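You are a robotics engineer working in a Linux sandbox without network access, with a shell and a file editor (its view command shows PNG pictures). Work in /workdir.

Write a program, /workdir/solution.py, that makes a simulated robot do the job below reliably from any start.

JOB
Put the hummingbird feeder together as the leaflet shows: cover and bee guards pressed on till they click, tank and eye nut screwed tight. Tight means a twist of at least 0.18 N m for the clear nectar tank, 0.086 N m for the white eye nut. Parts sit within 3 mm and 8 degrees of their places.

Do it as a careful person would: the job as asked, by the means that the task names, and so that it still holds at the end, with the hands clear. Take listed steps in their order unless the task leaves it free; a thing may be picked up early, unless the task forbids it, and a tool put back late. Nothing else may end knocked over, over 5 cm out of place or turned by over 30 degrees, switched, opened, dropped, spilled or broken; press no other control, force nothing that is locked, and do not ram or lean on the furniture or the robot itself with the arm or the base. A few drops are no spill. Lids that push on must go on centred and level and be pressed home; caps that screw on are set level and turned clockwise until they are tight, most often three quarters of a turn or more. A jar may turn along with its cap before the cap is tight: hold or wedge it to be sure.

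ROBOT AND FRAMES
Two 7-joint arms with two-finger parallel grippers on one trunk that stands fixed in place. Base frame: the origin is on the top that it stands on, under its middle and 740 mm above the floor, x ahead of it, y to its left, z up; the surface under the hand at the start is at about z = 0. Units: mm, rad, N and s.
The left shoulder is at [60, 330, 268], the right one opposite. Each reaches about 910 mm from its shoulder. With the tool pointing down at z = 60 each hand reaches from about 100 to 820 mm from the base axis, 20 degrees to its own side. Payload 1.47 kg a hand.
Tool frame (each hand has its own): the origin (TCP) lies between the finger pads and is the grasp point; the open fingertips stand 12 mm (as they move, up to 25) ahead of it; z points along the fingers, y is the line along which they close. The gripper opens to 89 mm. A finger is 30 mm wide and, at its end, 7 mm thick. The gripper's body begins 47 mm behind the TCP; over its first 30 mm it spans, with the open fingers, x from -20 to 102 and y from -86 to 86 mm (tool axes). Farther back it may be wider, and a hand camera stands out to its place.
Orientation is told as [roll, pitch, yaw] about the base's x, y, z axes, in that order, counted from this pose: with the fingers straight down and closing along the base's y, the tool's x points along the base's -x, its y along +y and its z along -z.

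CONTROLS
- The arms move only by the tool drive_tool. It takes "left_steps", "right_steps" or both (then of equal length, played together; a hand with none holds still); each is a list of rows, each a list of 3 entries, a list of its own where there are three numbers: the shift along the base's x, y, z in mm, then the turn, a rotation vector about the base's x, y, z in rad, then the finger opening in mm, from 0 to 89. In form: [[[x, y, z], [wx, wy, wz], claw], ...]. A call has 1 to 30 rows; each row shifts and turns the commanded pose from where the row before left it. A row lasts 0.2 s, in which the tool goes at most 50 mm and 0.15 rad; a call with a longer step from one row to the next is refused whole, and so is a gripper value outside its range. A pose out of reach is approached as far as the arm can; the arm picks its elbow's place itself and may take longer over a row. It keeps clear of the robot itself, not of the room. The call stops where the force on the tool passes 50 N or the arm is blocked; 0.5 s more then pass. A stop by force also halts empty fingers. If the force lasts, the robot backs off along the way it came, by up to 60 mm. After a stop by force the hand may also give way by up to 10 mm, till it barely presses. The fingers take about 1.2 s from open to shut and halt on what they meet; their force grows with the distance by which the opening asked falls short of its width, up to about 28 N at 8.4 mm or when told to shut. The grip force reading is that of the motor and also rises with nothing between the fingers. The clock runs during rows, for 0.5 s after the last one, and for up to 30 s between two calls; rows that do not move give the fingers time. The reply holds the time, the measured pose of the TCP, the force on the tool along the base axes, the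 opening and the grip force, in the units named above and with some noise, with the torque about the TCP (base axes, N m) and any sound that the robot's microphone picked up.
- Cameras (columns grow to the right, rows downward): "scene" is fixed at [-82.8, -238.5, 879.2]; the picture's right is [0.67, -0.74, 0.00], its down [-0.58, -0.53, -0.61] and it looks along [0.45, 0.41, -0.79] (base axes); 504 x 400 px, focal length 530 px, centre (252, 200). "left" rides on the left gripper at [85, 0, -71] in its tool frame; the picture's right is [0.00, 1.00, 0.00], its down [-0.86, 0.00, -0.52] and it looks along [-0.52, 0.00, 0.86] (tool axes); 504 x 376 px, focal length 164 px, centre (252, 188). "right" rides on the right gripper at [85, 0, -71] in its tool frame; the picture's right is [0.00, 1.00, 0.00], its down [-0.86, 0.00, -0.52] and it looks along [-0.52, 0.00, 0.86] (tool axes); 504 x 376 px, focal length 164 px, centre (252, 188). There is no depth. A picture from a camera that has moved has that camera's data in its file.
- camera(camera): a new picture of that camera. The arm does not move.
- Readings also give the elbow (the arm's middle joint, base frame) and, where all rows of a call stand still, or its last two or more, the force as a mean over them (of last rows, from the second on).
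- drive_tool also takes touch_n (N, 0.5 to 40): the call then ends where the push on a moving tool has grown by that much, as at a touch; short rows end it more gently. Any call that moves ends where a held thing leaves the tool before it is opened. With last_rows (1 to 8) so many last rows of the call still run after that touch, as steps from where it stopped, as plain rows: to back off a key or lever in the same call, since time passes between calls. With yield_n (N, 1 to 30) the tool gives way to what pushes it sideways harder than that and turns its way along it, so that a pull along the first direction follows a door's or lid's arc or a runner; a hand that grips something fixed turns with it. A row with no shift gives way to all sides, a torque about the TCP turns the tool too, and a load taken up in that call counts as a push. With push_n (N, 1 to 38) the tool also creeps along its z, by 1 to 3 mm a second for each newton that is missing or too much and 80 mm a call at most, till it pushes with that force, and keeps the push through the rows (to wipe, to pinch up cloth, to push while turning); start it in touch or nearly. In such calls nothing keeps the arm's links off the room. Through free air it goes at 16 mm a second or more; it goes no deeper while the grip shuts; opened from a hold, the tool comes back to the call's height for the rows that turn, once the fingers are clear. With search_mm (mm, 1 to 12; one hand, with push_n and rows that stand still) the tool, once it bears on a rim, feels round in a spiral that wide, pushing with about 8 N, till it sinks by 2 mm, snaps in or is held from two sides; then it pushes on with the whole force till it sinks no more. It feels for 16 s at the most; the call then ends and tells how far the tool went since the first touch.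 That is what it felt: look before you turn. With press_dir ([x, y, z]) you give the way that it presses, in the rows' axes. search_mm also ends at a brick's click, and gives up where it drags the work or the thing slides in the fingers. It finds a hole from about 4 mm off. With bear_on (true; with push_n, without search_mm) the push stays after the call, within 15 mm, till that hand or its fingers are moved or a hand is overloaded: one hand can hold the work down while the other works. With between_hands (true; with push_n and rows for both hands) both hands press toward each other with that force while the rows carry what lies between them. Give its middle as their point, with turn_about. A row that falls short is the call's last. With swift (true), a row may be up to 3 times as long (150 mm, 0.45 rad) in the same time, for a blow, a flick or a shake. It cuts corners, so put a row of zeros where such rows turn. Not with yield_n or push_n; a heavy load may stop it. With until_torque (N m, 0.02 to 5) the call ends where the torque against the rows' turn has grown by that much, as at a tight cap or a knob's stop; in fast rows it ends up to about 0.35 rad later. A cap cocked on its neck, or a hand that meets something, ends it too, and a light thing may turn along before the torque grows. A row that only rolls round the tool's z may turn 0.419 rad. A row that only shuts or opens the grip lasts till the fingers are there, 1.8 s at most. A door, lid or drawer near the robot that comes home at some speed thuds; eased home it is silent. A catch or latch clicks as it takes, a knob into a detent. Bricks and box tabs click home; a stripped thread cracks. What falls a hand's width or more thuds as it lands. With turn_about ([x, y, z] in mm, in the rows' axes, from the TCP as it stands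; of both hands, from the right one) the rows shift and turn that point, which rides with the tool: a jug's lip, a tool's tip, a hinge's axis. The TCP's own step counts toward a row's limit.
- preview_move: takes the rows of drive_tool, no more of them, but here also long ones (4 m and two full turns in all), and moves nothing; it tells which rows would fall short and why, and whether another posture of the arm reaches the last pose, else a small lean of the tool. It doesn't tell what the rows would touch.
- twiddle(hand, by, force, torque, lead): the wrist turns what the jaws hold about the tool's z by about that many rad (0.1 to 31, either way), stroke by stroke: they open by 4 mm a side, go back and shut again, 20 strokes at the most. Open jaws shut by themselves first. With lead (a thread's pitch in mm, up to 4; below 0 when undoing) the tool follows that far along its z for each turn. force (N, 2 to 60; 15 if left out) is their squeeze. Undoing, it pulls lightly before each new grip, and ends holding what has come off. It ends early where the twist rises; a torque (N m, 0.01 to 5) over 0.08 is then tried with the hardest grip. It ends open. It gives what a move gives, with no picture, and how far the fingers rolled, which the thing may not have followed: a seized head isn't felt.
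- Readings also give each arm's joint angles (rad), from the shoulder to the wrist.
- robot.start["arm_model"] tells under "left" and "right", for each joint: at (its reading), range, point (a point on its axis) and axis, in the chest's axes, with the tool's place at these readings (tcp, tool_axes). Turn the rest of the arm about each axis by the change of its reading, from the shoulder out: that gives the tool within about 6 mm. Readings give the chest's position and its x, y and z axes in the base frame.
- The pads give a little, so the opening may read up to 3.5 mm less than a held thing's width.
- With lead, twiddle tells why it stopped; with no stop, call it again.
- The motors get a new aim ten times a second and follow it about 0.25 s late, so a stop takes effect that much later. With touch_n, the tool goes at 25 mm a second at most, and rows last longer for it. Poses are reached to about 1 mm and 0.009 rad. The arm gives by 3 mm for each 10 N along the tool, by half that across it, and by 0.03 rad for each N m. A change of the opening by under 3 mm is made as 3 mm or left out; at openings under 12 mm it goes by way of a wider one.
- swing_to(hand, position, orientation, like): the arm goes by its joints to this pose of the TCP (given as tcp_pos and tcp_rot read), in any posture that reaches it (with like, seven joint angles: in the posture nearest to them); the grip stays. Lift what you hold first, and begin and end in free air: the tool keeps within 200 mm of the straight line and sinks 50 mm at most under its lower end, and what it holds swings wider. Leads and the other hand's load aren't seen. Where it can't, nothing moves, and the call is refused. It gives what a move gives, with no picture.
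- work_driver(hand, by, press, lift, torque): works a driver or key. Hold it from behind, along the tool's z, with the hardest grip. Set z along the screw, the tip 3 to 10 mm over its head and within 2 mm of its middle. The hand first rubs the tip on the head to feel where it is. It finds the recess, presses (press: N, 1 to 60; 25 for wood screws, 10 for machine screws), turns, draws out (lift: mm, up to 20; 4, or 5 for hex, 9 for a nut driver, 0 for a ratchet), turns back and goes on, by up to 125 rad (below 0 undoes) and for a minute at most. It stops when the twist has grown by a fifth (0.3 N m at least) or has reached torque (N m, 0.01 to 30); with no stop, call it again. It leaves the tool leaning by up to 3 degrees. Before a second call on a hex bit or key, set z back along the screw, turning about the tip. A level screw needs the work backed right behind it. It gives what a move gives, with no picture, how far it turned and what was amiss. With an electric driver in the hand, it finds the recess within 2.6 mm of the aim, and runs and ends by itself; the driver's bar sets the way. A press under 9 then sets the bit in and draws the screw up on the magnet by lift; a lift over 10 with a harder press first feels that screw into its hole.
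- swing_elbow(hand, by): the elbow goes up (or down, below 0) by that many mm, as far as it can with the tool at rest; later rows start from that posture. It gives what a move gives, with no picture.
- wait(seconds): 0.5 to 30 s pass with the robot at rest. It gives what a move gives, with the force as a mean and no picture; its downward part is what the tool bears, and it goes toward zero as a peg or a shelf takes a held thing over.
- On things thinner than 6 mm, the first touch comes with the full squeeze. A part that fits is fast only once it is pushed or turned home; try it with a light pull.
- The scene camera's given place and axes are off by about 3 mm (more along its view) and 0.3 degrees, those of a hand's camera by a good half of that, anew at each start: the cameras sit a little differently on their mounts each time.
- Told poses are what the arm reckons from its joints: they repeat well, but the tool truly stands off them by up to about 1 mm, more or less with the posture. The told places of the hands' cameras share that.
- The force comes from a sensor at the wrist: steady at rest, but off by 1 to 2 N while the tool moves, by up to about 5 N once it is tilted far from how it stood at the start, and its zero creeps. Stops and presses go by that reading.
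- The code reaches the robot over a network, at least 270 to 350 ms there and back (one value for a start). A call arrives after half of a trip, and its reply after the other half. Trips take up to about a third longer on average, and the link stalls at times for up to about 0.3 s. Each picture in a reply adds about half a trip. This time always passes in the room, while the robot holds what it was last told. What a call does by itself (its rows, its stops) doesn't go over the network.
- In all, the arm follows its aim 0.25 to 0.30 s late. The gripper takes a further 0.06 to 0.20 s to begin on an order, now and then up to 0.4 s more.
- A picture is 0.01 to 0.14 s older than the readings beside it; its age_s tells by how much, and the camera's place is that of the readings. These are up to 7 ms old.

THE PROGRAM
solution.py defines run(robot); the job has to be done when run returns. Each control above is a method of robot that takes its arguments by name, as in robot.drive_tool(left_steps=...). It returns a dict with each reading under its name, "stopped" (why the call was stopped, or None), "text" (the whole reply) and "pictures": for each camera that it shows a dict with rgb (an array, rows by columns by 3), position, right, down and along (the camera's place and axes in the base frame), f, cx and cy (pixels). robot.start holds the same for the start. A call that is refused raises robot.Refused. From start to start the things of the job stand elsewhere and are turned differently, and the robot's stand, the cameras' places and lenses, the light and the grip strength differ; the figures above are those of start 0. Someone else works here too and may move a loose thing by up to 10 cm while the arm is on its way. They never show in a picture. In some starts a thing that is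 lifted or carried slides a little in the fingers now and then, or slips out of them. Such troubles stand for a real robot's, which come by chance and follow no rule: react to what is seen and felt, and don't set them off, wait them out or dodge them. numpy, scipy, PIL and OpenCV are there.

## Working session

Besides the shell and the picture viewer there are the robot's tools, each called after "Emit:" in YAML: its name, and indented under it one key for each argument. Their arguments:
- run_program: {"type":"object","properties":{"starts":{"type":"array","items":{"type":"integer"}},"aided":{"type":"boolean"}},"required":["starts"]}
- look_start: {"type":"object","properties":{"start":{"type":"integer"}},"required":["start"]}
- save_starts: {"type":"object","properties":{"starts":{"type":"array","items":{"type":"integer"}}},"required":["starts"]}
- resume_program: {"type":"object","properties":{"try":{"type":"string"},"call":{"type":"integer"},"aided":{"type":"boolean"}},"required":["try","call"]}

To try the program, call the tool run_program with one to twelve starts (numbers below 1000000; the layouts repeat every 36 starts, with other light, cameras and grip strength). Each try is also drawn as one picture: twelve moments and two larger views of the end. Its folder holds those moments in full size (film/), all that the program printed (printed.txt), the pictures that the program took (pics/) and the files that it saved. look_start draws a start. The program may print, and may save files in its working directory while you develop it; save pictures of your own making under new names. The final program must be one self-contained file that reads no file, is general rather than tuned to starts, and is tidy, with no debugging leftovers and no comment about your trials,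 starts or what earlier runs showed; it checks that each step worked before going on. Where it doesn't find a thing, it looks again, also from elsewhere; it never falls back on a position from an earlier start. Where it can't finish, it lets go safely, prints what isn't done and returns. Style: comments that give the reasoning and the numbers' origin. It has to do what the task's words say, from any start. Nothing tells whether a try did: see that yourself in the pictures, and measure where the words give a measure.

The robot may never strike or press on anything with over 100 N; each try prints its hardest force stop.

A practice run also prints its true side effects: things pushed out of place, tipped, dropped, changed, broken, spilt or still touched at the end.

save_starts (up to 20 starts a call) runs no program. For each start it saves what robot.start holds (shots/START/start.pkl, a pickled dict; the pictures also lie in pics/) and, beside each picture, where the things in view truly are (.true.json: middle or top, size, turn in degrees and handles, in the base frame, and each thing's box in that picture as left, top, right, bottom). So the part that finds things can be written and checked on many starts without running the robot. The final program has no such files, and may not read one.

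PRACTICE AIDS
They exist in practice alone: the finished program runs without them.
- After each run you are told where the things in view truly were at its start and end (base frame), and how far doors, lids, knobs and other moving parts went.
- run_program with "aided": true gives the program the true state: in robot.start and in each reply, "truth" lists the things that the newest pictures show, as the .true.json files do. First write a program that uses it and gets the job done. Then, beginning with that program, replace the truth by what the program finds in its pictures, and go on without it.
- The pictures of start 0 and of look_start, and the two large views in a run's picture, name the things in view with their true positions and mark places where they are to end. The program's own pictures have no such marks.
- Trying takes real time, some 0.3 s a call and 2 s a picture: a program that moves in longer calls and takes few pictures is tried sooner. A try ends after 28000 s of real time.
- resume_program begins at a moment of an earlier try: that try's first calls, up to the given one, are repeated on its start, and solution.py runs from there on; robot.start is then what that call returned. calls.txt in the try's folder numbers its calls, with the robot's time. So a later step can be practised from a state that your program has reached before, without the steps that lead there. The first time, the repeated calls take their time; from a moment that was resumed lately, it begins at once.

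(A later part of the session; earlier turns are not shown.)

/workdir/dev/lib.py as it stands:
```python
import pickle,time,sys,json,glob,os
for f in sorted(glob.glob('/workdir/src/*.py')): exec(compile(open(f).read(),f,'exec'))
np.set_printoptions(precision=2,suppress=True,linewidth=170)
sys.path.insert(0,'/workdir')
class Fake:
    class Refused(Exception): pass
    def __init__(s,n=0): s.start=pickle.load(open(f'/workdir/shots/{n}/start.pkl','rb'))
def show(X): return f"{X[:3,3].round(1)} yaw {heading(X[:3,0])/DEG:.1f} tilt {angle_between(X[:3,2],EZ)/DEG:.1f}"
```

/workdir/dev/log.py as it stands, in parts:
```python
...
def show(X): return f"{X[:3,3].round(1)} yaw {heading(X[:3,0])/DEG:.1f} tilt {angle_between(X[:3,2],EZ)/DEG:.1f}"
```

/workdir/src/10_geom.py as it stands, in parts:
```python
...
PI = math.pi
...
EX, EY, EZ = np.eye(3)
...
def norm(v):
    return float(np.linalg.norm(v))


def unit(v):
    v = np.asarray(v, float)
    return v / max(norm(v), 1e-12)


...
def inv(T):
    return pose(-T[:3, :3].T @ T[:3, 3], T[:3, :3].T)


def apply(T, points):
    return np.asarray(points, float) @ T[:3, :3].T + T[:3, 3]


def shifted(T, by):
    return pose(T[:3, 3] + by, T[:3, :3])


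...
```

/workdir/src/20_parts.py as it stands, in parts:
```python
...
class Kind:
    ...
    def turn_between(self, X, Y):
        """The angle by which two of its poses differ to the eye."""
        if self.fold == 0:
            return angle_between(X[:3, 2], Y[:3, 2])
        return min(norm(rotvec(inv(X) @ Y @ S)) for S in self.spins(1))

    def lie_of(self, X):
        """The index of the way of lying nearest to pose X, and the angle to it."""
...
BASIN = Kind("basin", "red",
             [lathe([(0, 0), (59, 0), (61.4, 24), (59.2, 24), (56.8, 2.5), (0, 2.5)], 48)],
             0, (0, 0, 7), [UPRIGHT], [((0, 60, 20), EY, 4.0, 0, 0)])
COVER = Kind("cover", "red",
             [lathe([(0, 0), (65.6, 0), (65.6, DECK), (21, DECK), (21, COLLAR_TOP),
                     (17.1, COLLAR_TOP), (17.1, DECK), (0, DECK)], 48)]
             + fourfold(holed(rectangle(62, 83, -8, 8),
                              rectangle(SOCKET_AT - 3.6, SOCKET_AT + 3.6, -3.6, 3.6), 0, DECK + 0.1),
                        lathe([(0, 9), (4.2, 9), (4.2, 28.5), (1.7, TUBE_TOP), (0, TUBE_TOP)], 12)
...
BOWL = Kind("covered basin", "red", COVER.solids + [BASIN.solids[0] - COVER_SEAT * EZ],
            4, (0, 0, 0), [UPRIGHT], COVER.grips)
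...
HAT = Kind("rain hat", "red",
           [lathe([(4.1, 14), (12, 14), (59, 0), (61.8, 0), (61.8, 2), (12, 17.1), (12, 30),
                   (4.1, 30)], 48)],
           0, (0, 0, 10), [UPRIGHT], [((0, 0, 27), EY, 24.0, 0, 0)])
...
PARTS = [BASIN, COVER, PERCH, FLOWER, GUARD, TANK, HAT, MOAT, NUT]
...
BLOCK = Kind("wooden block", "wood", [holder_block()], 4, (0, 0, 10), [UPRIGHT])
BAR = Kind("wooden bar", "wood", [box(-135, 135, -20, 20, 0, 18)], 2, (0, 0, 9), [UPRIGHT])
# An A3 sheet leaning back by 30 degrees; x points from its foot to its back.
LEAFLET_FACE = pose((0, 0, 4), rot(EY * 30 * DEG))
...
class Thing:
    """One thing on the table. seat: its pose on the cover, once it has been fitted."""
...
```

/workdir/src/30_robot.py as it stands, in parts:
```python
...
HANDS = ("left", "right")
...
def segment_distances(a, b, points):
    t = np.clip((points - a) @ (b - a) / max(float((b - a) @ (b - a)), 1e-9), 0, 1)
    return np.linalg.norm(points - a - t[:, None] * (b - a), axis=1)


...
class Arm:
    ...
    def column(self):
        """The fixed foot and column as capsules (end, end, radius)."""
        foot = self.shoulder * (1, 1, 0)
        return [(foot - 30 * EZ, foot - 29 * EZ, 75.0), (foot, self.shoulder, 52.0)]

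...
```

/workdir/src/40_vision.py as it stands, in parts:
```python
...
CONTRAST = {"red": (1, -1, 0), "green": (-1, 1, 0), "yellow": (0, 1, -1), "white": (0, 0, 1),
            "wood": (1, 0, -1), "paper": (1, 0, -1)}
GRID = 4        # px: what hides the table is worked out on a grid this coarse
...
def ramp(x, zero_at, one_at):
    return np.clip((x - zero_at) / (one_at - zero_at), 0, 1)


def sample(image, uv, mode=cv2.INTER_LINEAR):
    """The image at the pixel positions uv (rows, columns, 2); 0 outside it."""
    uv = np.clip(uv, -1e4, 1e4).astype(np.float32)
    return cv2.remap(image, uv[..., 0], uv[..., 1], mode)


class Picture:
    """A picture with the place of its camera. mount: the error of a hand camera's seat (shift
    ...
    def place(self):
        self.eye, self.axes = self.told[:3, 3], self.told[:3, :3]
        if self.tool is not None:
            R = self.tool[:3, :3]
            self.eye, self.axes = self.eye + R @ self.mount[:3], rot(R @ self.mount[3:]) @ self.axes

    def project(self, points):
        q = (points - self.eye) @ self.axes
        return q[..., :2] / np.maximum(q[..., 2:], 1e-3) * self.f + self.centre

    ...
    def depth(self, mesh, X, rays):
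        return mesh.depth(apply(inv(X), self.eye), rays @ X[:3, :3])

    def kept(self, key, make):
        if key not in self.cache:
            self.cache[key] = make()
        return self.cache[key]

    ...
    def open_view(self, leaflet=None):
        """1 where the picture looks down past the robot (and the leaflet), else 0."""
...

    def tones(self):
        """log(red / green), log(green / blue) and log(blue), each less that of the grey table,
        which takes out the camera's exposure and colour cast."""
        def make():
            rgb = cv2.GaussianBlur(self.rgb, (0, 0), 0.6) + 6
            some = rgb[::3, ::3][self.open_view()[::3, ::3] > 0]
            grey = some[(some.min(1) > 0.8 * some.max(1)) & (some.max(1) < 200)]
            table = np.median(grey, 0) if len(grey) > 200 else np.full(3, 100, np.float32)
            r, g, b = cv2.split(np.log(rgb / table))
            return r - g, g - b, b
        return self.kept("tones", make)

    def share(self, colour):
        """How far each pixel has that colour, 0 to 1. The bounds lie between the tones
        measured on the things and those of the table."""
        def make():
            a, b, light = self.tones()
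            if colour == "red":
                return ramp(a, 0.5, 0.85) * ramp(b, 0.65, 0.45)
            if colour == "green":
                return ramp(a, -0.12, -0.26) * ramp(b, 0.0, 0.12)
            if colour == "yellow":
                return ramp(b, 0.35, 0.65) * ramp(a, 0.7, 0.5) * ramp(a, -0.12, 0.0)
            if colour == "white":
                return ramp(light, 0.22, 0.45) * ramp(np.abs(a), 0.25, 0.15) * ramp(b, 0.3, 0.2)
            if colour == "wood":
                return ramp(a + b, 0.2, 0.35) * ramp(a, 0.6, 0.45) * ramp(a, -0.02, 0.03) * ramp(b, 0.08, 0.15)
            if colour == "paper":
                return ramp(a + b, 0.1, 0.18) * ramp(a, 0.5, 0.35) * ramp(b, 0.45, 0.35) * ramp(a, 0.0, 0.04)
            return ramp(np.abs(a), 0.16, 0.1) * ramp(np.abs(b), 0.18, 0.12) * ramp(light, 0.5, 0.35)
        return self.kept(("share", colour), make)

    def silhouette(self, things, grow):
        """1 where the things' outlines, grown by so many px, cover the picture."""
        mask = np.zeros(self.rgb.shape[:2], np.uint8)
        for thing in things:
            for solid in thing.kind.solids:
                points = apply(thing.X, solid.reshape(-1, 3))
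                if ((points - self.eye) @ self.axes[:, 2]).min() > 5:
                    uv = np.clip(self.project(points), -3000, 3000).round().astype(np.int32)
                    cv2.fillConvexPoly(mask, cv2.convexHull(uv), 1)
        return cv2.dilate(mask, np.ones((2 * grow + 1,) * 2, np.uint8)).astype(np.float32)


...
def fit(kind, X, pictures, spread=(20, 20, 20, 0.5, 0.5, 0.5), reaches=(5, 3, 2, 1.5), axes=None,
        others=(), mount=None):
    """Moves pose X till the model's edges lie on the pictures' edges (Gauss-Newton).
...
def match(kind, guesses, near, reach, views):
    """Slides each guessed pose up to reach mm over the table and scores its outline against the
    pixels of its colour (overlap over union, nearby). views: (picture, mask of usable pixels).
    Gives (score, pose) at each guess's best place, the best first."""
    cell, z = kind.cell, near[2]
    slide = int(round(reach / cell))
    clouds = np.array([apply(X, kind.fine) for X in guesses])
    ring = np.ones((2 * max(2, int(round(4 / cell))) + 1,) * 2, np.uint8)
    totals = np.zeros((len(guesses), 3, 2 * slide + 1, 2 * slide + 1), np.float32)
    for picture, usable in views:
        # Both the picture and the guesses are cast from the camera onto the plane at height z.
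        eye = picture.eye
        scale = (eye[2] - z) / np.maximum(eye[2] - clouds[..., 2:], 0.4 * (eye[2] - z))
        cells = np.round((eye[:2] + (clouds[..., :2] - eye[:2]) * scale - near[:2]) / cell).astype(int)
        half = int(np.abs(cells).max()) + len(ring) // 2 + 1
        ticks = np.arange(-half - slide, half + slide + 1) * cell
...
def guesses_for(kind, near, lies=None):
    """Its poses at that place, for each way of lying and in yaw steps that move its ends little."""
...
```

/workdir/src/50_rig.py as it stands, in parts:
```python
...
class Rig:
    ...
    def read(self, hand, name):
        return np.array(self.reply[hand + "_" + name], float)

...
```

```bash
cd /workdir && python3 - <<'E'
p='/workdir/src/40_vision.py'; s=open(p).read()
a=s.index('    def tones(self):'); b=s.index('    def silhouette(')
s=s[:a]+'''    def tones(self):
        """log(red / green), log(green / blue) and log(blue), each less that of the grey table,
        which takes out the camera's exposure and colour cast. The last is scaled up where the
        picture is so bright that white can't rise as far over the table as it usually does."""
        def make():
            rgb = cv2.GaussianBlur(self.rgb, (0, 0), 0.6) + 6
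            some = rgb[::3, ::3][self.open_view()[::3, ::3] > 0]
            grey = some[(some.min(1) > 0.75 * some.max(1)) & (some.max(1) < 215)]
            table = np.median(grey, 0) if len(grey) > 200 else np.full(3, 100, np.float32)
            r, g, b = cv2.split(np.log(rgb / table))
            return r - g, g - b, b * max(1.0, 0.55 / math.log(261 / table[2]))
        return self.kept("tones", make)

    def share(self, colour):
        """How far each pixel has that colour, 0 to 1. The bounds lie between the tones measured
        on the things: white (0, 0.05, 0.8), wood (0.1, 0.26, 0.4), yellow (0.2, 1.0, -0.8), green
        (-0.55, 0.45, -0.6), red (over 1, about 0) and the table (0, 0, -0.3 to 0.2)."""
        def make():
            a, b, light = self.tones()
            if colour == "red":
                return ramp(a, 0.5, 0.85) * ramp(b, 0.65, 0.45)
            if colour == "green":
                return ramp(a, -0.12, -0.26) * ramp(b, 0.0, 0.12)
            if colour == "yellow":
                return ramp(b, 0.4, 0.65) * ramp(a, 0.6, 0.45) * ramp(a, -0.12, 0.0)
            if colour == "white":
                return ramp(light, 0.22, 0.45) * ramp(np.abs(a), 0.25, 0.15) * ramp(a + b, 0.25, 0.16)
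            if colour == "wood":
                return ramp(a + b, 0.14, 0.24) * ramp(a, 0.6, 0.45) * ramp(a, -0.1, -0.04) * ramp(b, 0.7, 0.5)
            if colour == "paper":
                return (ramp(a + b, 0.1, 0.18) * ramp(a, 0.5, 0.35) * ramp(a, 0.0, 0.04)
                        * ramp(b, 0.45, 0.35))
            return ramp(np.abs(a), 0.16, 0.1) * ramp(np.abs(b), 0.18, 0.12) * ramp(light, 0.5, 0.35)
        return self.kept(("share", colour), make)

'''+s[b:]
s=s.replace("ring = np.ones((2 * max(2, int(round(4 / cell))) + 1,) * 2, np.uint8)","ring = np.ones((2 * round(max(4, 0.2 * min(kind.radius, 70)) / cell) + 1,) * 2, np.uint8)")
open(p,'w').write(s)
p='/workdir/src/20_parts.py'; s=open(p).read()
s=s.replace('''# An A3 sheet leaning''','''KINDS = PARTS + [BLOCK, BAR]
# An A3 sheet leaning''')
open(p,'w').write(s)
E
cat > src/45_scene.py <<'E'


# ======================================================================================
# What lies where
# ======================================================================================

ON_TABLE = (5, 5, 1.0, 0.01, 0.01, 0.3)     # how far a lying thing may be off its guessed pose
ANY_WAY = (5, 5, 5, 0.3, 0.3, 0.3)          # the same for one that is propped up on another
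BELIEVED, CLEAR = 0.3, 0.5                  # ratings: it is there; its pose is beyond doubt
CLOSE = 280.0                               # a camera this near tells how a small part lies
PROBES = np.array([(1, 0, 0), (-1, 0, 0), (0, 1, 0), (0, -1, 0), (0, 0, 0.5)])
ALL_WAYS = [unit(d) for d in itertools.product((-1, 0, 1), repeat=3) if any(d)]


class Chart:
    """A square of the table seen from above; each place is taken mostly from the nearest picture."""

    def __init__(self, pictures, leaflet, centre, half, cell, z=10.0):
        self.pictures, self.cell = pictures, cell
        ticks = np.arange(-half, half, cell)
        x, y = np.meshgrid(centre[0] + ticks, centre[1] + ticks)
        self.places = np.stack([x, y, np.full(x.shape, z)], -1)
        self.pixels = [p.project(self.places).astype(np.float32) for p in pictures]
        self.weights = [sample(p.open_view(leaflet), uv)
                        * (500 / np.linalg.norm(self.places - p.eye, axis=-1)) ** 4
                        for p, uv in zip(pictures, self.pixels)]

    def of(self, image):
        """The chart of image(picture). Where no picture is within about a metre it fades to 0."""
        return (sum(sample(image(p), uv) * w for p, uv, w in zip(self.pictures, self.pixels, self.weights))
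                / np.maximum(sum(self.weights), 0.1))

    def patches(self, mask):
        """The connected patches of a mask, each as the places that it covers."""
        count, labels = cv2.connectedComponents(mask.astype(np.uint8))
        places, labels = self.places[labels > 0], labels[labels > 0]
        return [places[labels == k] for k in range(1, count)]


class Scene:
    """The things on the table, kept up to date from the pictures."""

    def __init__(self, leaflet):
        self.things, self.leaflet = [], leaflet
        self.outline = None         # of the table, as far as it has been seen
        self.hints = []             # (colour, place) of patches that no thing accounts for

    def loose(self, kind):
        return [t for t in self.things if t.kind is kind and t.seat is None]

    def missing(self):
        have = [t.kind for t in self.things]
        have += [BASIN, COVER] * have.count(BOWL)
        return [kind for kind in KINDS if have.count(kind) < kind.count]

    def chart_table(self, pictures):
        """The table is the largest grey patch, with all that it encloses."""
        chart = Chart(pictures, self.leaflet, (350, 0), 1000, 8.0)
        grey = (chart.of(lambda p: p.share("table")) > 0.8).astype(np.uint8)
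        patches = chart.patches(cv2.morphologyEx(grey, cv2.MORPH_OPEN, np.ones((7, 7), np.uint8)))
        if patches:
            self.outline = cv2.convexHull(max(patches, key=len)[:, :2].astype(np.float32))

    def on_table(self, place, margin):
        """Whether a place is that far from the table's edge, the leaflet and the robot's feet."""
        if self.outline is None or cv2.pointPolygonTest(self.outline, tuple(map(float, place[:2])), True) < margin:
            return False
        if self.leaflet is not None:
            x, y, _ = apply(inv(self.leaflet), place)
            if x > 15 - margin and abs(y) < 205 + margin:
                return False
        return True

    def views(self, points, pictures, others):
        """The nearest pictures in which most of the points are in plain sight."""
        out, middle = [], points.mean(0)
        for picture in sorted(pictures, key=lambda p: norm(p.eye - middle)):
            if len(out) == 3 or (len(out) == 2 and norm(picture.eye - middle) > 1.5 * norm(out[0].eye - middle)):
                break
            seen = sample(picture.open_view(self.leaflet), picture.project(points)[None])[0] > 0.5
            for t in others:
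                if (t.middle[2] > middle[2] + 15
                        and segment_distances(picture.eye, middle, t.middle[None])[0] < t.kind.radius):
                    seen &= picture.depth(t.kind.mesh, t.X, points - picture.eye) > 0.9
            if seen.mean() > 0.5:
                out.append(picture)
        return out

    def masks(self, kind, near, pictures, others):
        """Each picture with the pixels that show neither the robot nor another known thing."""
        out = []
        for picture in pictures:
            mask = picture.open_view(self.leaflet)
            for t in others:
                if norm(t.middle - near) < t.kind.radius + kind.radius + 60:
                    shown = 1 if t.kind.colour == kind.colour else picture.share(t.kind.colour)
                    mask = mask * (1 - picture.silhouette([t], 0) * shown)
            out.append((picture, mask))
        return out

    def rate(self, kind, X, pictures, others, spread=ON_TABLE):
        """Fits a pose and rates it, 0 to 1, by its overlap with its colour and the edges found."""
        X, found = fit(kind, X, pictures, spread, (3, 2, 1.5), others=others)
        thing = Thing(kind, X)
        masks = self.masks(kind, thing.middle, pictures, others)
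        overlap = match(kind, [X], thing.middle, 0, masks)[0][0]
        thing.rating = found * overlap
        thing.range = min(norm(p.eye - thing.middle) for p in pictures)
        thing.marks = (round(overlap, 2), round(found, 2), len(pictures))
        return thing

    def best_of(self, kind, guesses, near, reach, pictures, others, spread=ON_TABLE):
        """Fits the few guesses that match best and differ from each other; gives their ratings."""
        ranked = match(kind, guesses, near, reach, self.masks(kind, near, pictures, others))
        tried = []
        for score, X in ranked:
            if len(tried) == 4 or score < max(0.25, 0.8 * ranked[0][0]):
                break
            if all(kind.turn_between(X, Y) > 0.4 for Y in tried):
                tried.append(X)
        return [self.rate(kind, X, pictures, others, spread) for X in tried]

    def identify(self, kind, near, reach, pictures, others):
        """The thing of that kind that explains the pictures best within reach of a point."""
        guesses = guesses_for(kind, near)
        near = apply(guesses[-1], kind.middle)
        views = self.views(near + 0.5 * kind.radius * PROBES, pictures, others)
        if not views:
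            return None
        found = self.best_of(kind, guesses, near, reach, views, others)
        if (kind.radius < 35 and len(views) > 1 and norm(views[0].eye - near) < CLOSE
                and all(t.rating < CLEAR for t in found)):
            found += self.propped_up(kind, near, reach, views, others)
        return max(found, key=lambda t: t.rating, default=None)

    def propped_up(self, kind, near, reach, views, others):
        """Tries all ways of lying, at the height where the views' patches of colour coincide."""
        best, masks = (0.0, near), self.masks(kind, near, views, others)
        images = [p.share(kind.colour) * mask for p, mask in masks]
        for z in np.arange(6, 60, 3.0):
            chart = Chart(views, self.leaflet, near, kind.radius + 15, 1.5, z)
            both = np.min([sample(image, uv) for image, uv in zip(images, chart.pixels)], 0)
            if both.sum() > best[0]:
                best = (both.sum(), np.tensordot(both, chart.places, 2) / both.sum())
        if best[0] < 20:
            return []
        guesses = [shifted(X, best[1] - apply(X, kind.middle))
                   for X in guesses_for(kind, near, kind.lies + ALL_WAYS)]
        found = self.best_of(kind, guesses, best[1], min(reach, 10), views, others, ANY_WAY)
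        for thing in found:
            thing.rating -= 0.05        # more freedom fits a little better in any case
        return found

    def confirm(self, thing, pictures, anew=False):
        """Measures a known thing again if the pictures are good enough; forgets it if it is gone."""
        kind, others = thing.kind, [t for t in self.things if t is not thing]
        views = self.views(thing.middle + 0.5 * kind.radius * PROBES, pictures, others)
        if not views:
            return
        distance = norm(views[0].eye - thing.middle)
        masks = self.masks(kind, thing.middle, views, others)
        if not anew and (len(views) < 2 or distance > 0.8 * thing.range):
            if distance > 450 or match(kind, [thing.X], thing.middle, 3, masks)[0][0] > 0.25:
                return
        lying = kind.lie_of(thing.X)[1] < 0.1
        found = [self.rate(kind, thing.X, views, others, ON_TABLE if lying else ANY_WAY)]
        if thing.range > CLOSE or found[0].rating < max(CLEAR, 0.85 * thing.rating):
            found.append(self.identify(kind, thing.middle, 10, views, others))
        best = max((t for t in found if t is not None), key=lambda t: t.rating)
        if best.rating < BELIEVED:
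            self.things.remove(thing)
        else:
            thing.X, thing.rating, thing.range = best.X, best.rating, best.range
            thing.marks = best.marks

    def seeds(self, colour, chart):
        """(Middle, radius) of the patches of a colour that no known thing accounts for."""
        known = [t for t in self.things if t.kind.colour == colour
                 or (t.kind.colour, colour) in (("yellow", "wood"), ("wood", "white"))]
        mask = chart.of(lambda p: p.share(colour) * (1 - p.silhouette(known, 2))) > 0.35
        mask = cv2.morphologyEx(mask.astype(np.uint8), cv2.MORPH_CLOSE, np.ones((3, 3), np.uint8))
        least = 0.3 * min(kind.radius for kind in KINDS if kind.colour == colour)
        seeds = [(patch.mean(0), chart.cell * math.sqrt(len(patch) / PI)) for patch in chart.patches(mask)]
        return [(near, size) for near, size in seeds if least < size < 130 and self.on_table(near, 12)]

    def search(self, colour, chart):
        """Adds the things that the patches of one colour show; gives how many."""
        found, before = [], len(self.things)
        for near, size in self.seeds(colour, chart):
            self.hints.append((colour, near))
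            found += [self.identify(kind, near, 6 + size, chart.pictures, self.things) for kind in KINDS
                      if kind.colour == colour and 0.2 * kind.radius < size < 2 * kind.radius + 3]
        found = [t for t in found if t is not None]
        self.log += found

        def belief(thing):      # one too many of a kind needs better proof
            return thing.rating - 0.2 * (thing.kind not in self.missing())

        while found and belief(max(found, key=belief)) > BELIEVED:
            best = max(found, key=belief)
            self.things.append(best)
            found = [t for t in found if norm((t.middle - best.middle)[:2])
                     > 0.5 * (t.kind.radius + best.kind.radius)]
        return len(self.things) - before

    def update(self, pictures, centre, half, target=None):
        """Checks the loose things round a place against the pictures and looks for new ones."""
        for thing in sorted(self.things, key=lambda t: t is not target):
            if (thing.seat is None and thing.kind is not BOWL
                    and norm((thing.middle - centre)[:2]) < half + thing.kind.radius):
                self.confirm(thing, pictures, thing is target)
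        chart = Chart(pictures, self.leaflet, centre, half, 1.5 if half < 300 else 3.0)
        for _ in range(3):      # things that touch make one patch and come to light in turn
            self.hints = []
            if not sum([self.search(c, chart) for c in ("wood", "red", "white", "green", "yellow")]):
                break
E
cat > dev/d1.py <<'E'
exec(open('dev/lib.py').read())
def load(n):
    d=pickle.load(open(sorted(glob.glob(f'runs/01[78]_start{n}/survey.pkl'))[-1],'rb'))
    m={h:np.zeros(6) for h in HANDS}
    return d,[Picture(v['shot'],v['shapes'],v['tool'],89,m[v['hand']]) for v in d['views']]
def scene(n):
    d,pics=load(n); S=Scene(d['leaflet']); S.log=[]; S.chart_table(pics); S.update(pics,np.array([350,0,0]),900); return d,pics,S
if __name__=='__main__':
  for n in map(int,sys.argv[1:]):
    t=time.time(); d,pics,S=scene(n); print('==',n,round(time.time()-t,1),'s; missing',[k.name for k in S.missing()],len(S.things),'hints',[(c,*p[:2].round().astype(int).tolist()) for c,p in S.hints])
    out=[]
    for t in S.things:
        same=[x for x in d['truth'] if x['name'].split()[-1]==t.kind.name.split()[-1]]
        e=min([norm(np.array(x['centre'][:2])-t.middle[:2]) for x in same],default=-1)
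        out.append(f"{t.kind.name.split()[-1][:3]}{t.kind.lie_of(t.X)[0]} {t.rating:.2f}"+(f" e{e:.0f}" if e>3.5 else ''))
    print(', '.join(out))
    print('  rejected',[(t.kind.name.split()[-1],round(t.rating,2),t.middle[:2].round().tolist()) for t in S.log if t.rating>.2 and min(norm(t.middle-u.middle)-u.kind.radius*.6 for u in S.things)>0])
    pickle.dump([(t.kind.name,t.X) for t in S.things],open(f'v/things{n}.pkl','wb'))
E
(python3 dev/d1.py 0 2 6 7 10 12 > v/o1.txt 2>&1 &  python3 dev/d1.py 14 17 18 20 27 > v/o2.txt 2>&1; wait); sleep 8; cat v/o1.txt v/o2.txt
```

```text
== 0 12.0 s; missing [] 20 hints [('wood', 431, 241), ('white', 423, -321), ('white', -42, 321)]
bar0 0.69, cov0 0.65, hat0 0.61, bas0 0.50, nut1 0.66, flo0 0.56, flo0 0.55 e5, flo0 0.52 e4, flo1 0.50, tan0 0.43, per0 0.56, per0 0.55, per0 0.49 e5, moa0 0.48, per0 0.41, gua1 0.57 e4, gua1 0.52 e4, gua1 0.49, gua1 0.47, blo0 0.53
  rejected [('nut', 0.33, [361.0, -104.0]), ('nut', 0.29, [422.0, -95.0]), ('nut', 0.3, [550.0, -36.0]), ('nut', 0.32, [467.0, 56.0]), ('flower', 0.32, [-40.0, 313.0]), ('nut', 0.32, [-48.0, 305.0]), ('flower', 0.32, [-40.0, 313.0]), ('nut', 0.32, [-48.0, 305.0]), ('flower', 0.32, [-40.0, 313.0]), ('nut', 0.32, [-48.0, 305.0])]
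== 2 11.3 s; missing [] 20 hints [('wood', 549, 227), ('wood', 422, 243), ('wood', 13, 479), ('white', 424, -313), ('white', -37, 320)]
bar0 0.72, blo0 0.61, hat0 0.91, bas0 0.82, cov0 0.78, flo0 0.76, flo0 0.70, tan1 0.66, nut1 0.58, flo0 0.56, flo0 0.55, moa0 0.73, per0 0.66, per4 0.62, per0 0.61, per0 0.50, gua0 0.60, gua1 0.56, gua0 0.54, gua1 0.49
  rejected [('nut', 0.31, [187.0, -214.0]), ('nut', 0.36, [490.0, 66.0]), ('nut', 0.3, [303.0, 320.0]), ('nut', 0.26, [-45.0, 298.0]), ('nut', 0.26, [-45.0, 298.0])]
== 6 12.2 s; missing [] 20 hints [('wood', 577, -334), ('wood', 331, -147), ('wood', 276, 21), ('white', -40, -319), ('white', -38, 326)]
bar0 0.75, blo0 0.60, hat0 0.84, bas0 0.76, cov0 0.70, flo0 0.72, flo0 0.71, flo1 0.63, tan1 0.63, flo0 0.54, nut1 0.48, per0 0.62, per0 0.58, per0 0.56, moa0 0.55, per0 0.49, gua1 0.63, gua1 0.58, gua0 0.57, gua1 0.55
  rejected [('nut', 0.28, [421.0, -498.0]), ('nut', 0.25, [348.0, -485.0]), ('nut', 0.29, [197.0, -79.0])]
== 7 10.6 s; missing [] 20 hints [('wood', 408, -63), ('wood', 242, 232), ('white', -38, -324), ('white', -38, 322)]
bar0 0.68, blo0 0.61, hat0 0.93, cov0 0.75, bas0 0.65, tan1 0.69, flo0 0.69, flo0 0.68, flo0 0.67, flo0 0.66, nut1 0.60, per0 0.65, per0 0.63, moa0 0.62, per0 0.58, per0 0.58, gua0 0.66, gua0 0.59, gua1 0.58, gua0 0.57
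  rejected [('nut', 0.29, [551.0, -487.0]), ('nut', 0.33, [417.0, -442.0]), ('nut', 0.27, [332.0, -399.0]), ('flower', 0.34, [-42.0, -306.0]), ('nut', 0.49, [-41.0, -310.0]), ('nut', 0.32, [467.0, -216.0]), ('flower', 0.34, [-42.0, -306.0]), ('nut', 0.49, [-41.0, -310.0])]
== 10 9.1 s; missing ['rain hat', 'wooden block'] 18 hints [('wood', 511, 74), ('wood', 816, 104)]
bar0 0.72, cov0 0.80 e4, bas0 0.51, flo1 0.75, tan1 0.67, flo1 0.62 e7, flo0 0.56, nut1 0.40, flo0 0.34, per0 0.69, moa0 0.65, per3 0.61, per0 0.55, per0 0.46, gua0 0.68, gua1 0.54, gua1 0.47, gua1 0.39 e4
  rejected [('nut', 0.27, [408.0, -180.0]), ('nut', 0.27, [533.0, -105.0]), ('nut', 0.34, [342.0, -47.0]), ('nut', 0.25, [692.0, 101.0])]
== 12 9.6 s; missing [] 20 hints [('white', -39, -325)]
blo0 0.55, bar0 0.45, hat0 0.88, bas0 0.72, cov0 0.63, flo0 0.79, flo0 0.76, flo0 0.69, nut1 0.67, flo0 0.66, tan1 0.54, per0 0.73, per0 0.69, per0 0.65, per0 0.61, moa0 0.33, gua0 0.68, gua0 0.45, gua1 0.37, gua1 0.35
  rejected [('nut', 0.38, [232.0, -733.0]), ('nut', 0.4, [302.0, -726.0]), ('nut', 0.3, [385.0, -392.0]), ('flower', 0.35, [-34.0, -321.0]), ('nut', 0.33, [-36.0, -320.0]), ('flower', 0.35, [-34.0, -321.0]), ('nut', 0.33, [-36.0, -320.0])]
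== 14 9.1 s; missing ['perch', 'bee guard'] 18 hints [('wood', 416, -208), ('wood', 130, -106), ('wood', 356, 10), ('green', 780, -459), ('yellow', 829, -417)]
bar0 0.69, blo0 0.56, hat0 0.85, cov0 0.72, bas0 0.65, tan1 0.80, flo0 0.65, nut1 0.62, flo0 0.60, flo1 0.47 e6, flo1 0.44, per0 0.58, per0 0.54, per0 0.52, moa2 0.50 e9, gua1 0.65, gua1 0.63 e4, gua1 0.59
  rejected [('nut', 0.3, [399.0, -518.0]), ('nut', 0.29, [659.0, -466.0]), ('perch', 0.28, [780.0, -458.0]), ('perch', 0.26, [119.0, 147.0]), ('guard', 0.29, [832.0, -418.0]), ('perch', 0.28, [780.0, -458.0]), ('guard', 0.29, [832.0, -418.0])]
== 17 10.4 s; missing ['bee guard'] 19 hints [('white', -37, -322), ('yellow', 515, -333)]
bar0 0.81, blo0 0.39, cov0 0.75, bas0 0.75, hat0 0.67, tan1 0.69, flo0 0.59 e4, flo0 0.58, flo0 0.54, flo0 0.48 e4, nut1 0.37, per0 0.61, per0 0.54, moa1 0.52, per1 0.47, per1 0.47, gua1 0.57, gua1 0.55, gua0 0.53
  rejected [('nut', 0.23, [508.0, -581.0]), ('nut', 0.28, [535.0, -513.0]), ('nut', 0.34, [472.0, -347.0]), ('flower', 0.33, [-35.0, -318.0]), ('nut', 0.35, [-38.0, -315.0]), ('nut', 0.31, [512.0, -170.0]), ('guard', 0.26, [514.0, -333.0]), ('flower', 0.33, [-35.0, -318.0]), ('nut', 0.35, [-38.0, -315.0]), ('guard', 0.26, [514.0, -333.0])]
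== 18 12.1 s; missing ['perch', 'wooden block'] 18 hints [('wood', 571, 39), ('wood', 234, 320), ('wood', 434, 521), ('white', -38, 324), ('white', 441, 529), ('green', 139, -85)]
bar0 0.45, cov0 0.72, bas0 0.71, hat0 0.69, tan1 0.65, nut1 0.56, flo1 0.55, flo1 0.53 e6, flo0 0.39, flo0 0.35, per0 0.56, per0 0.48, moa0 0.48, per0 0.46, gua1 0.53, gua0 0.47, gua1 0.45, gua1 0.44
  rejected [('nut', 0.23, [534.0, -122.0]), ('nut', 0.33, [457.0, 13.0]), ('nut', 0.22, [521.0, 186.0]), ('flower', 0.23, [-43.0, 311.0]), ('nut', 0.27, [-40.0, 315.0]), ('flower', 0.23, [464.0, 545.0]), ('nut', 0.31, [463.0, 543.0]), ('flower', 0.23, [-43.0, 311.0]), ('nut', 0.27, [-40.0, 315.0]), ('flower', 0.23, [464.0, 545.0]), ('nut', 0.31, [463.0, 543.0])]
== 20 15.2 s; missing ['wooden block'] 20 hints [('wood', 571, -42), ('wood', 207, 164), ('wood', 316, 386), ('wood', 560, 412), ('wood', 430, 521), ('white', -36, -325), ('white', -37, 324), ('white', 433, 520)]
bar0 0.71, hat0 0.90, bas0 0.77, cov0 0.70, flo0 0.75 e4, tan1 0.70, flo0 0.64, flo0 0.60, flo0 0.58, nut0 0.33 e295, per0 0.63 e4, moa0 0.61, per0 0.55, per0 0.54, per0 0.51, gua1 0.59, gua0 0.59, gua0 0.51, gua1 0.49, nut1 0.81
  rejected [('block', 0.27, [441.0, 524.0]), ('nut', 0.29, [441.0, -142.0]), ('nut', 0.37, [313.0, -2.0]), ('block', 0.29, [441.0, 524.0]), ('flower', 0.28, [458.0, 515.0]), ('nut', 0.4, [465.0, 516.0]), ('block', 0.29, [441.0, 524.0]), ('flower', 0.28, [458.0, 515.0]), ('nut', 0.4, [465.0, 516.0])]
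== 27 10.7 s; missing [] 20 hints [('wood', 271, 267), ('white', -39, -320), ('white', 572, -68), ('white', -36, 323), ('yellow', 424, 432)]
bar0 0.62, blo0 0.54, hat0 0.80, cov0 0.68, bas0 0.67, flo0 0.79, flo0 0.76, nut1 0.74, flo0 0.70, flo0 0.70, tan1 0.40 e4, moa0 0.60, per2 0.51, per0 0.49, per0 0.49, per0 0.48, gua0 0.52, gua1 0.51, gua1 0.42, gua1 0.39
  rejected [('nut', 0.34, [484.0, -424.0]), ('flower', 0.39, [-34.0, -314.0]), ('nut', 0.35, [-46.0, -299.0]), ('nut', 0.33, [374.0, -302.0]), ('nut', 0.37, [336.0, -152.0]), ('flower', 0.39, [-34.0, -314.0]), ('nut', 0.35, [-46.0, -299.0])]
```

```bash
cd /workdir && df -h . | tail -1 && python3 - <<'E'
p='/workdir/src/40_vision.py'; s=open(p).read()
s=s.replace('''"wood": (1, 0, -1), "paper"''','''"wood": (1.5, 0, -0.5), "paper"''')
s=s.replace('''            if colour == "wood":
                return ramp(a + b, 0.14, 0.24) * ramp(a, 0.6, 0.45) * ramp(a, -0.1, -0.04) * ramp(b, 0.7, 0.5)
''','''            if colour == "wood":        # in a bright picture its top is burnt out to white
                return np.maximum(ramp(self.rgb[..., 1], 235, 250), ramp(a + b, 0.14, 0.24)
                                  * ramp(a, 0.6, 0.45) * ramp(a, -0.1, -0.04) * ramp(b, 0.7, 0.5))
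''')
open(p,'w').write(s)
p='/workdir/src/30_robot.py'; s=open(p).read()
s=s.replace('''        """The fixed foot and column as capsules (end, end, radius)."""
        foot = self.shoulder * (1, 1, 0)
        return [(foot - 30 * EZ, foot - 29 * EZ, 75.0), (foot, self.shoulder, 52.0)]''','''        """The foot, the plugs behind it and the column as capsules (end, end, radius)."""
        foot = self.shoulder * (1, 1, 0)
        return [(foot - 30 * EZ, foot - 29 * EZ, 75.0), (foot + (-90, 0, 35), foot + 35 * EZ, 35.0),
                (foot, self.shoulder, 52.0)]''')
open(p,'w').write(s)
p='/workdir/src/45_scene.py'; s=open(p).read()
s=s.replace('''        known = [t for t in self.things if t.kind.colour == colour
                 or (t.kind.colour, colour) in (("yellow", "wood"), ("wood", "white"))]
''','''        known = [t for t in self.things if t.kind.colour == colour or "wood" == colour
                 or (t.kind.colour, colour) == ("wood", "white")]
''')
s=s.replace("Whether a place is that far from the table's edge, the leaflet and the robot's feet.","Whether a place is that far from the table's edge and from the leaflet.")
open(p,'w').write(s)
E
(python3 dev/d1.py 0 10 17 > v/o1.txt 2>&1 &  python3 dev/d1.py 18 20 > v/o2.txt 2>&1; wait); sleep 5; cat v/o1.txt v/o2.txt | grep -v rejected
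python3 - <<'E'
__name__='x'
exec(open('/workdir/dev/d1.py').read())
d,pics,S=scene(10); print(S.outline[:,0].round().tolist()); print([t['centre'] for t in d['truth'] if 'hat' in t['name']],show(S.leaflet)); print([(t.kind.name,t.marks) for t in S.log if t.kind in(HAT,BLOCK)])
ch=Chart(pics,S.leaflet,(350,0),900,3.); print(S.seeds('red',ch))
E
```

```text
/dev/vda        252G  1.9G   80G   3% /
== 0 12.5 s; missing [] 20 hints [('white', 423, -321), ('white', -42, 321)]
bar0 0.51, cov0 0.65, hat0 0.61, bas0 0.50, nut1 0.66, flo0 0.56, flo0 0.55 e5, flo0 0.52 e4, flo1 0.50, tan0 0.43, per0 0.56, per0 0.55, per0 0.49 e5, moa0 0.48, per0 0.41, gua1 0.57 e4, gua1 0.52 e4, gua1 0.49, gua1 0.47, blo0 0.49
== 10 9.1 s; missing ['rain hat', 'wooden block'] 18 hints []
bar0 0.73, cov0 0.80 e4, bas0 0.51, flo1 0.75, tan1 0.67, flo1 0.62 e7, flo0 0.56, nut1 0.40, flo0 0.34, per0 0.69, moa0 0.65, per3 0.61, per0 0.55, per0 0.46, gua0 0.68, gua1 0.54, gua1 0.47, gua1 0.39 e4
== 17 8.6 s; missing ['bee guard'] 19 hints [('white', -37, -322), ('yellow', 515, -333)]
bar0 0.84, blo0 0.54, cov0 0.75, bas0 0.75, hat0 0.67, tan1 0.70, flo0 0.59 e4, flo0 0.58, flo0 0.54, flo0 0.48 e4, nut1 0.37, per0 0.61, per0 0.54, moa1 0.52, per1 0.47, per1 0.47, gua1 0.57, gua1 0.55, gua0 0.53
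== 18 10.2 s; missing [] 20 hints [('wood', 571, 39), ('white', -38, 324)]
bar0 0.69, blo0 0.53, cov0 0.72, bas0 0.71, hat0 0.69, tan1 0.65, nut1 0.56, flo1 0.55, flo1 0.53 e6, flo0 0.39, flo0 0.35, per0 0.56, per0 0.48, moa0 0.48, per0 0.46, per3 0.31, gua1 0.53, gua0 0.47, gua1 0.45, gua1 0.44
== 20 11.8 s; missing [] 20 hints [('wood', 571, -42), ('white', -36, -325), ('white', -37, 324)]
bar0 0.70, blo0 0.47, hat0 0.90, bas0 0.77, cov0 0.70, flo0 0.75 e4, tan1 0.70, flo0 0.64, flo0 0.60, flo0 0.58, per0 0.63 e4, moa0 0.61, per0 0.55, per0 0.54, per0 0.51, gua1 0.59, gua0 0.59, gua0 0.51, gua1 0.49, nut1 0.81
[[1278.0, 352.0], [1270.0, 384.0], [990.0, 408.0], [854.0, 416.0], [166.0, 416.0], [-74.0, 304.0], [-82.0, -192.0], [-82.0, -280.0], [-74.0, -304.0], [134.0, -416.0], [198.0, -424.0], [262.0, -424.0], [1270.0, 64.0], [1278.0, 72.0]]
[[846.0, -161.0, 15.0]] [ 535.9 -229.8    0.1] yaw -90.4 tilt 0.1
[('wooden block', (0.54, 0.35, 3)), ('wooden block', (0.32, 0.29, 3)), ('wooden block', (0.55, 0.33, 3)), ('rain hat', (0.82, 0.59, 2)), ('rain hat', (0.92, 0.49, 3))]
[]
```

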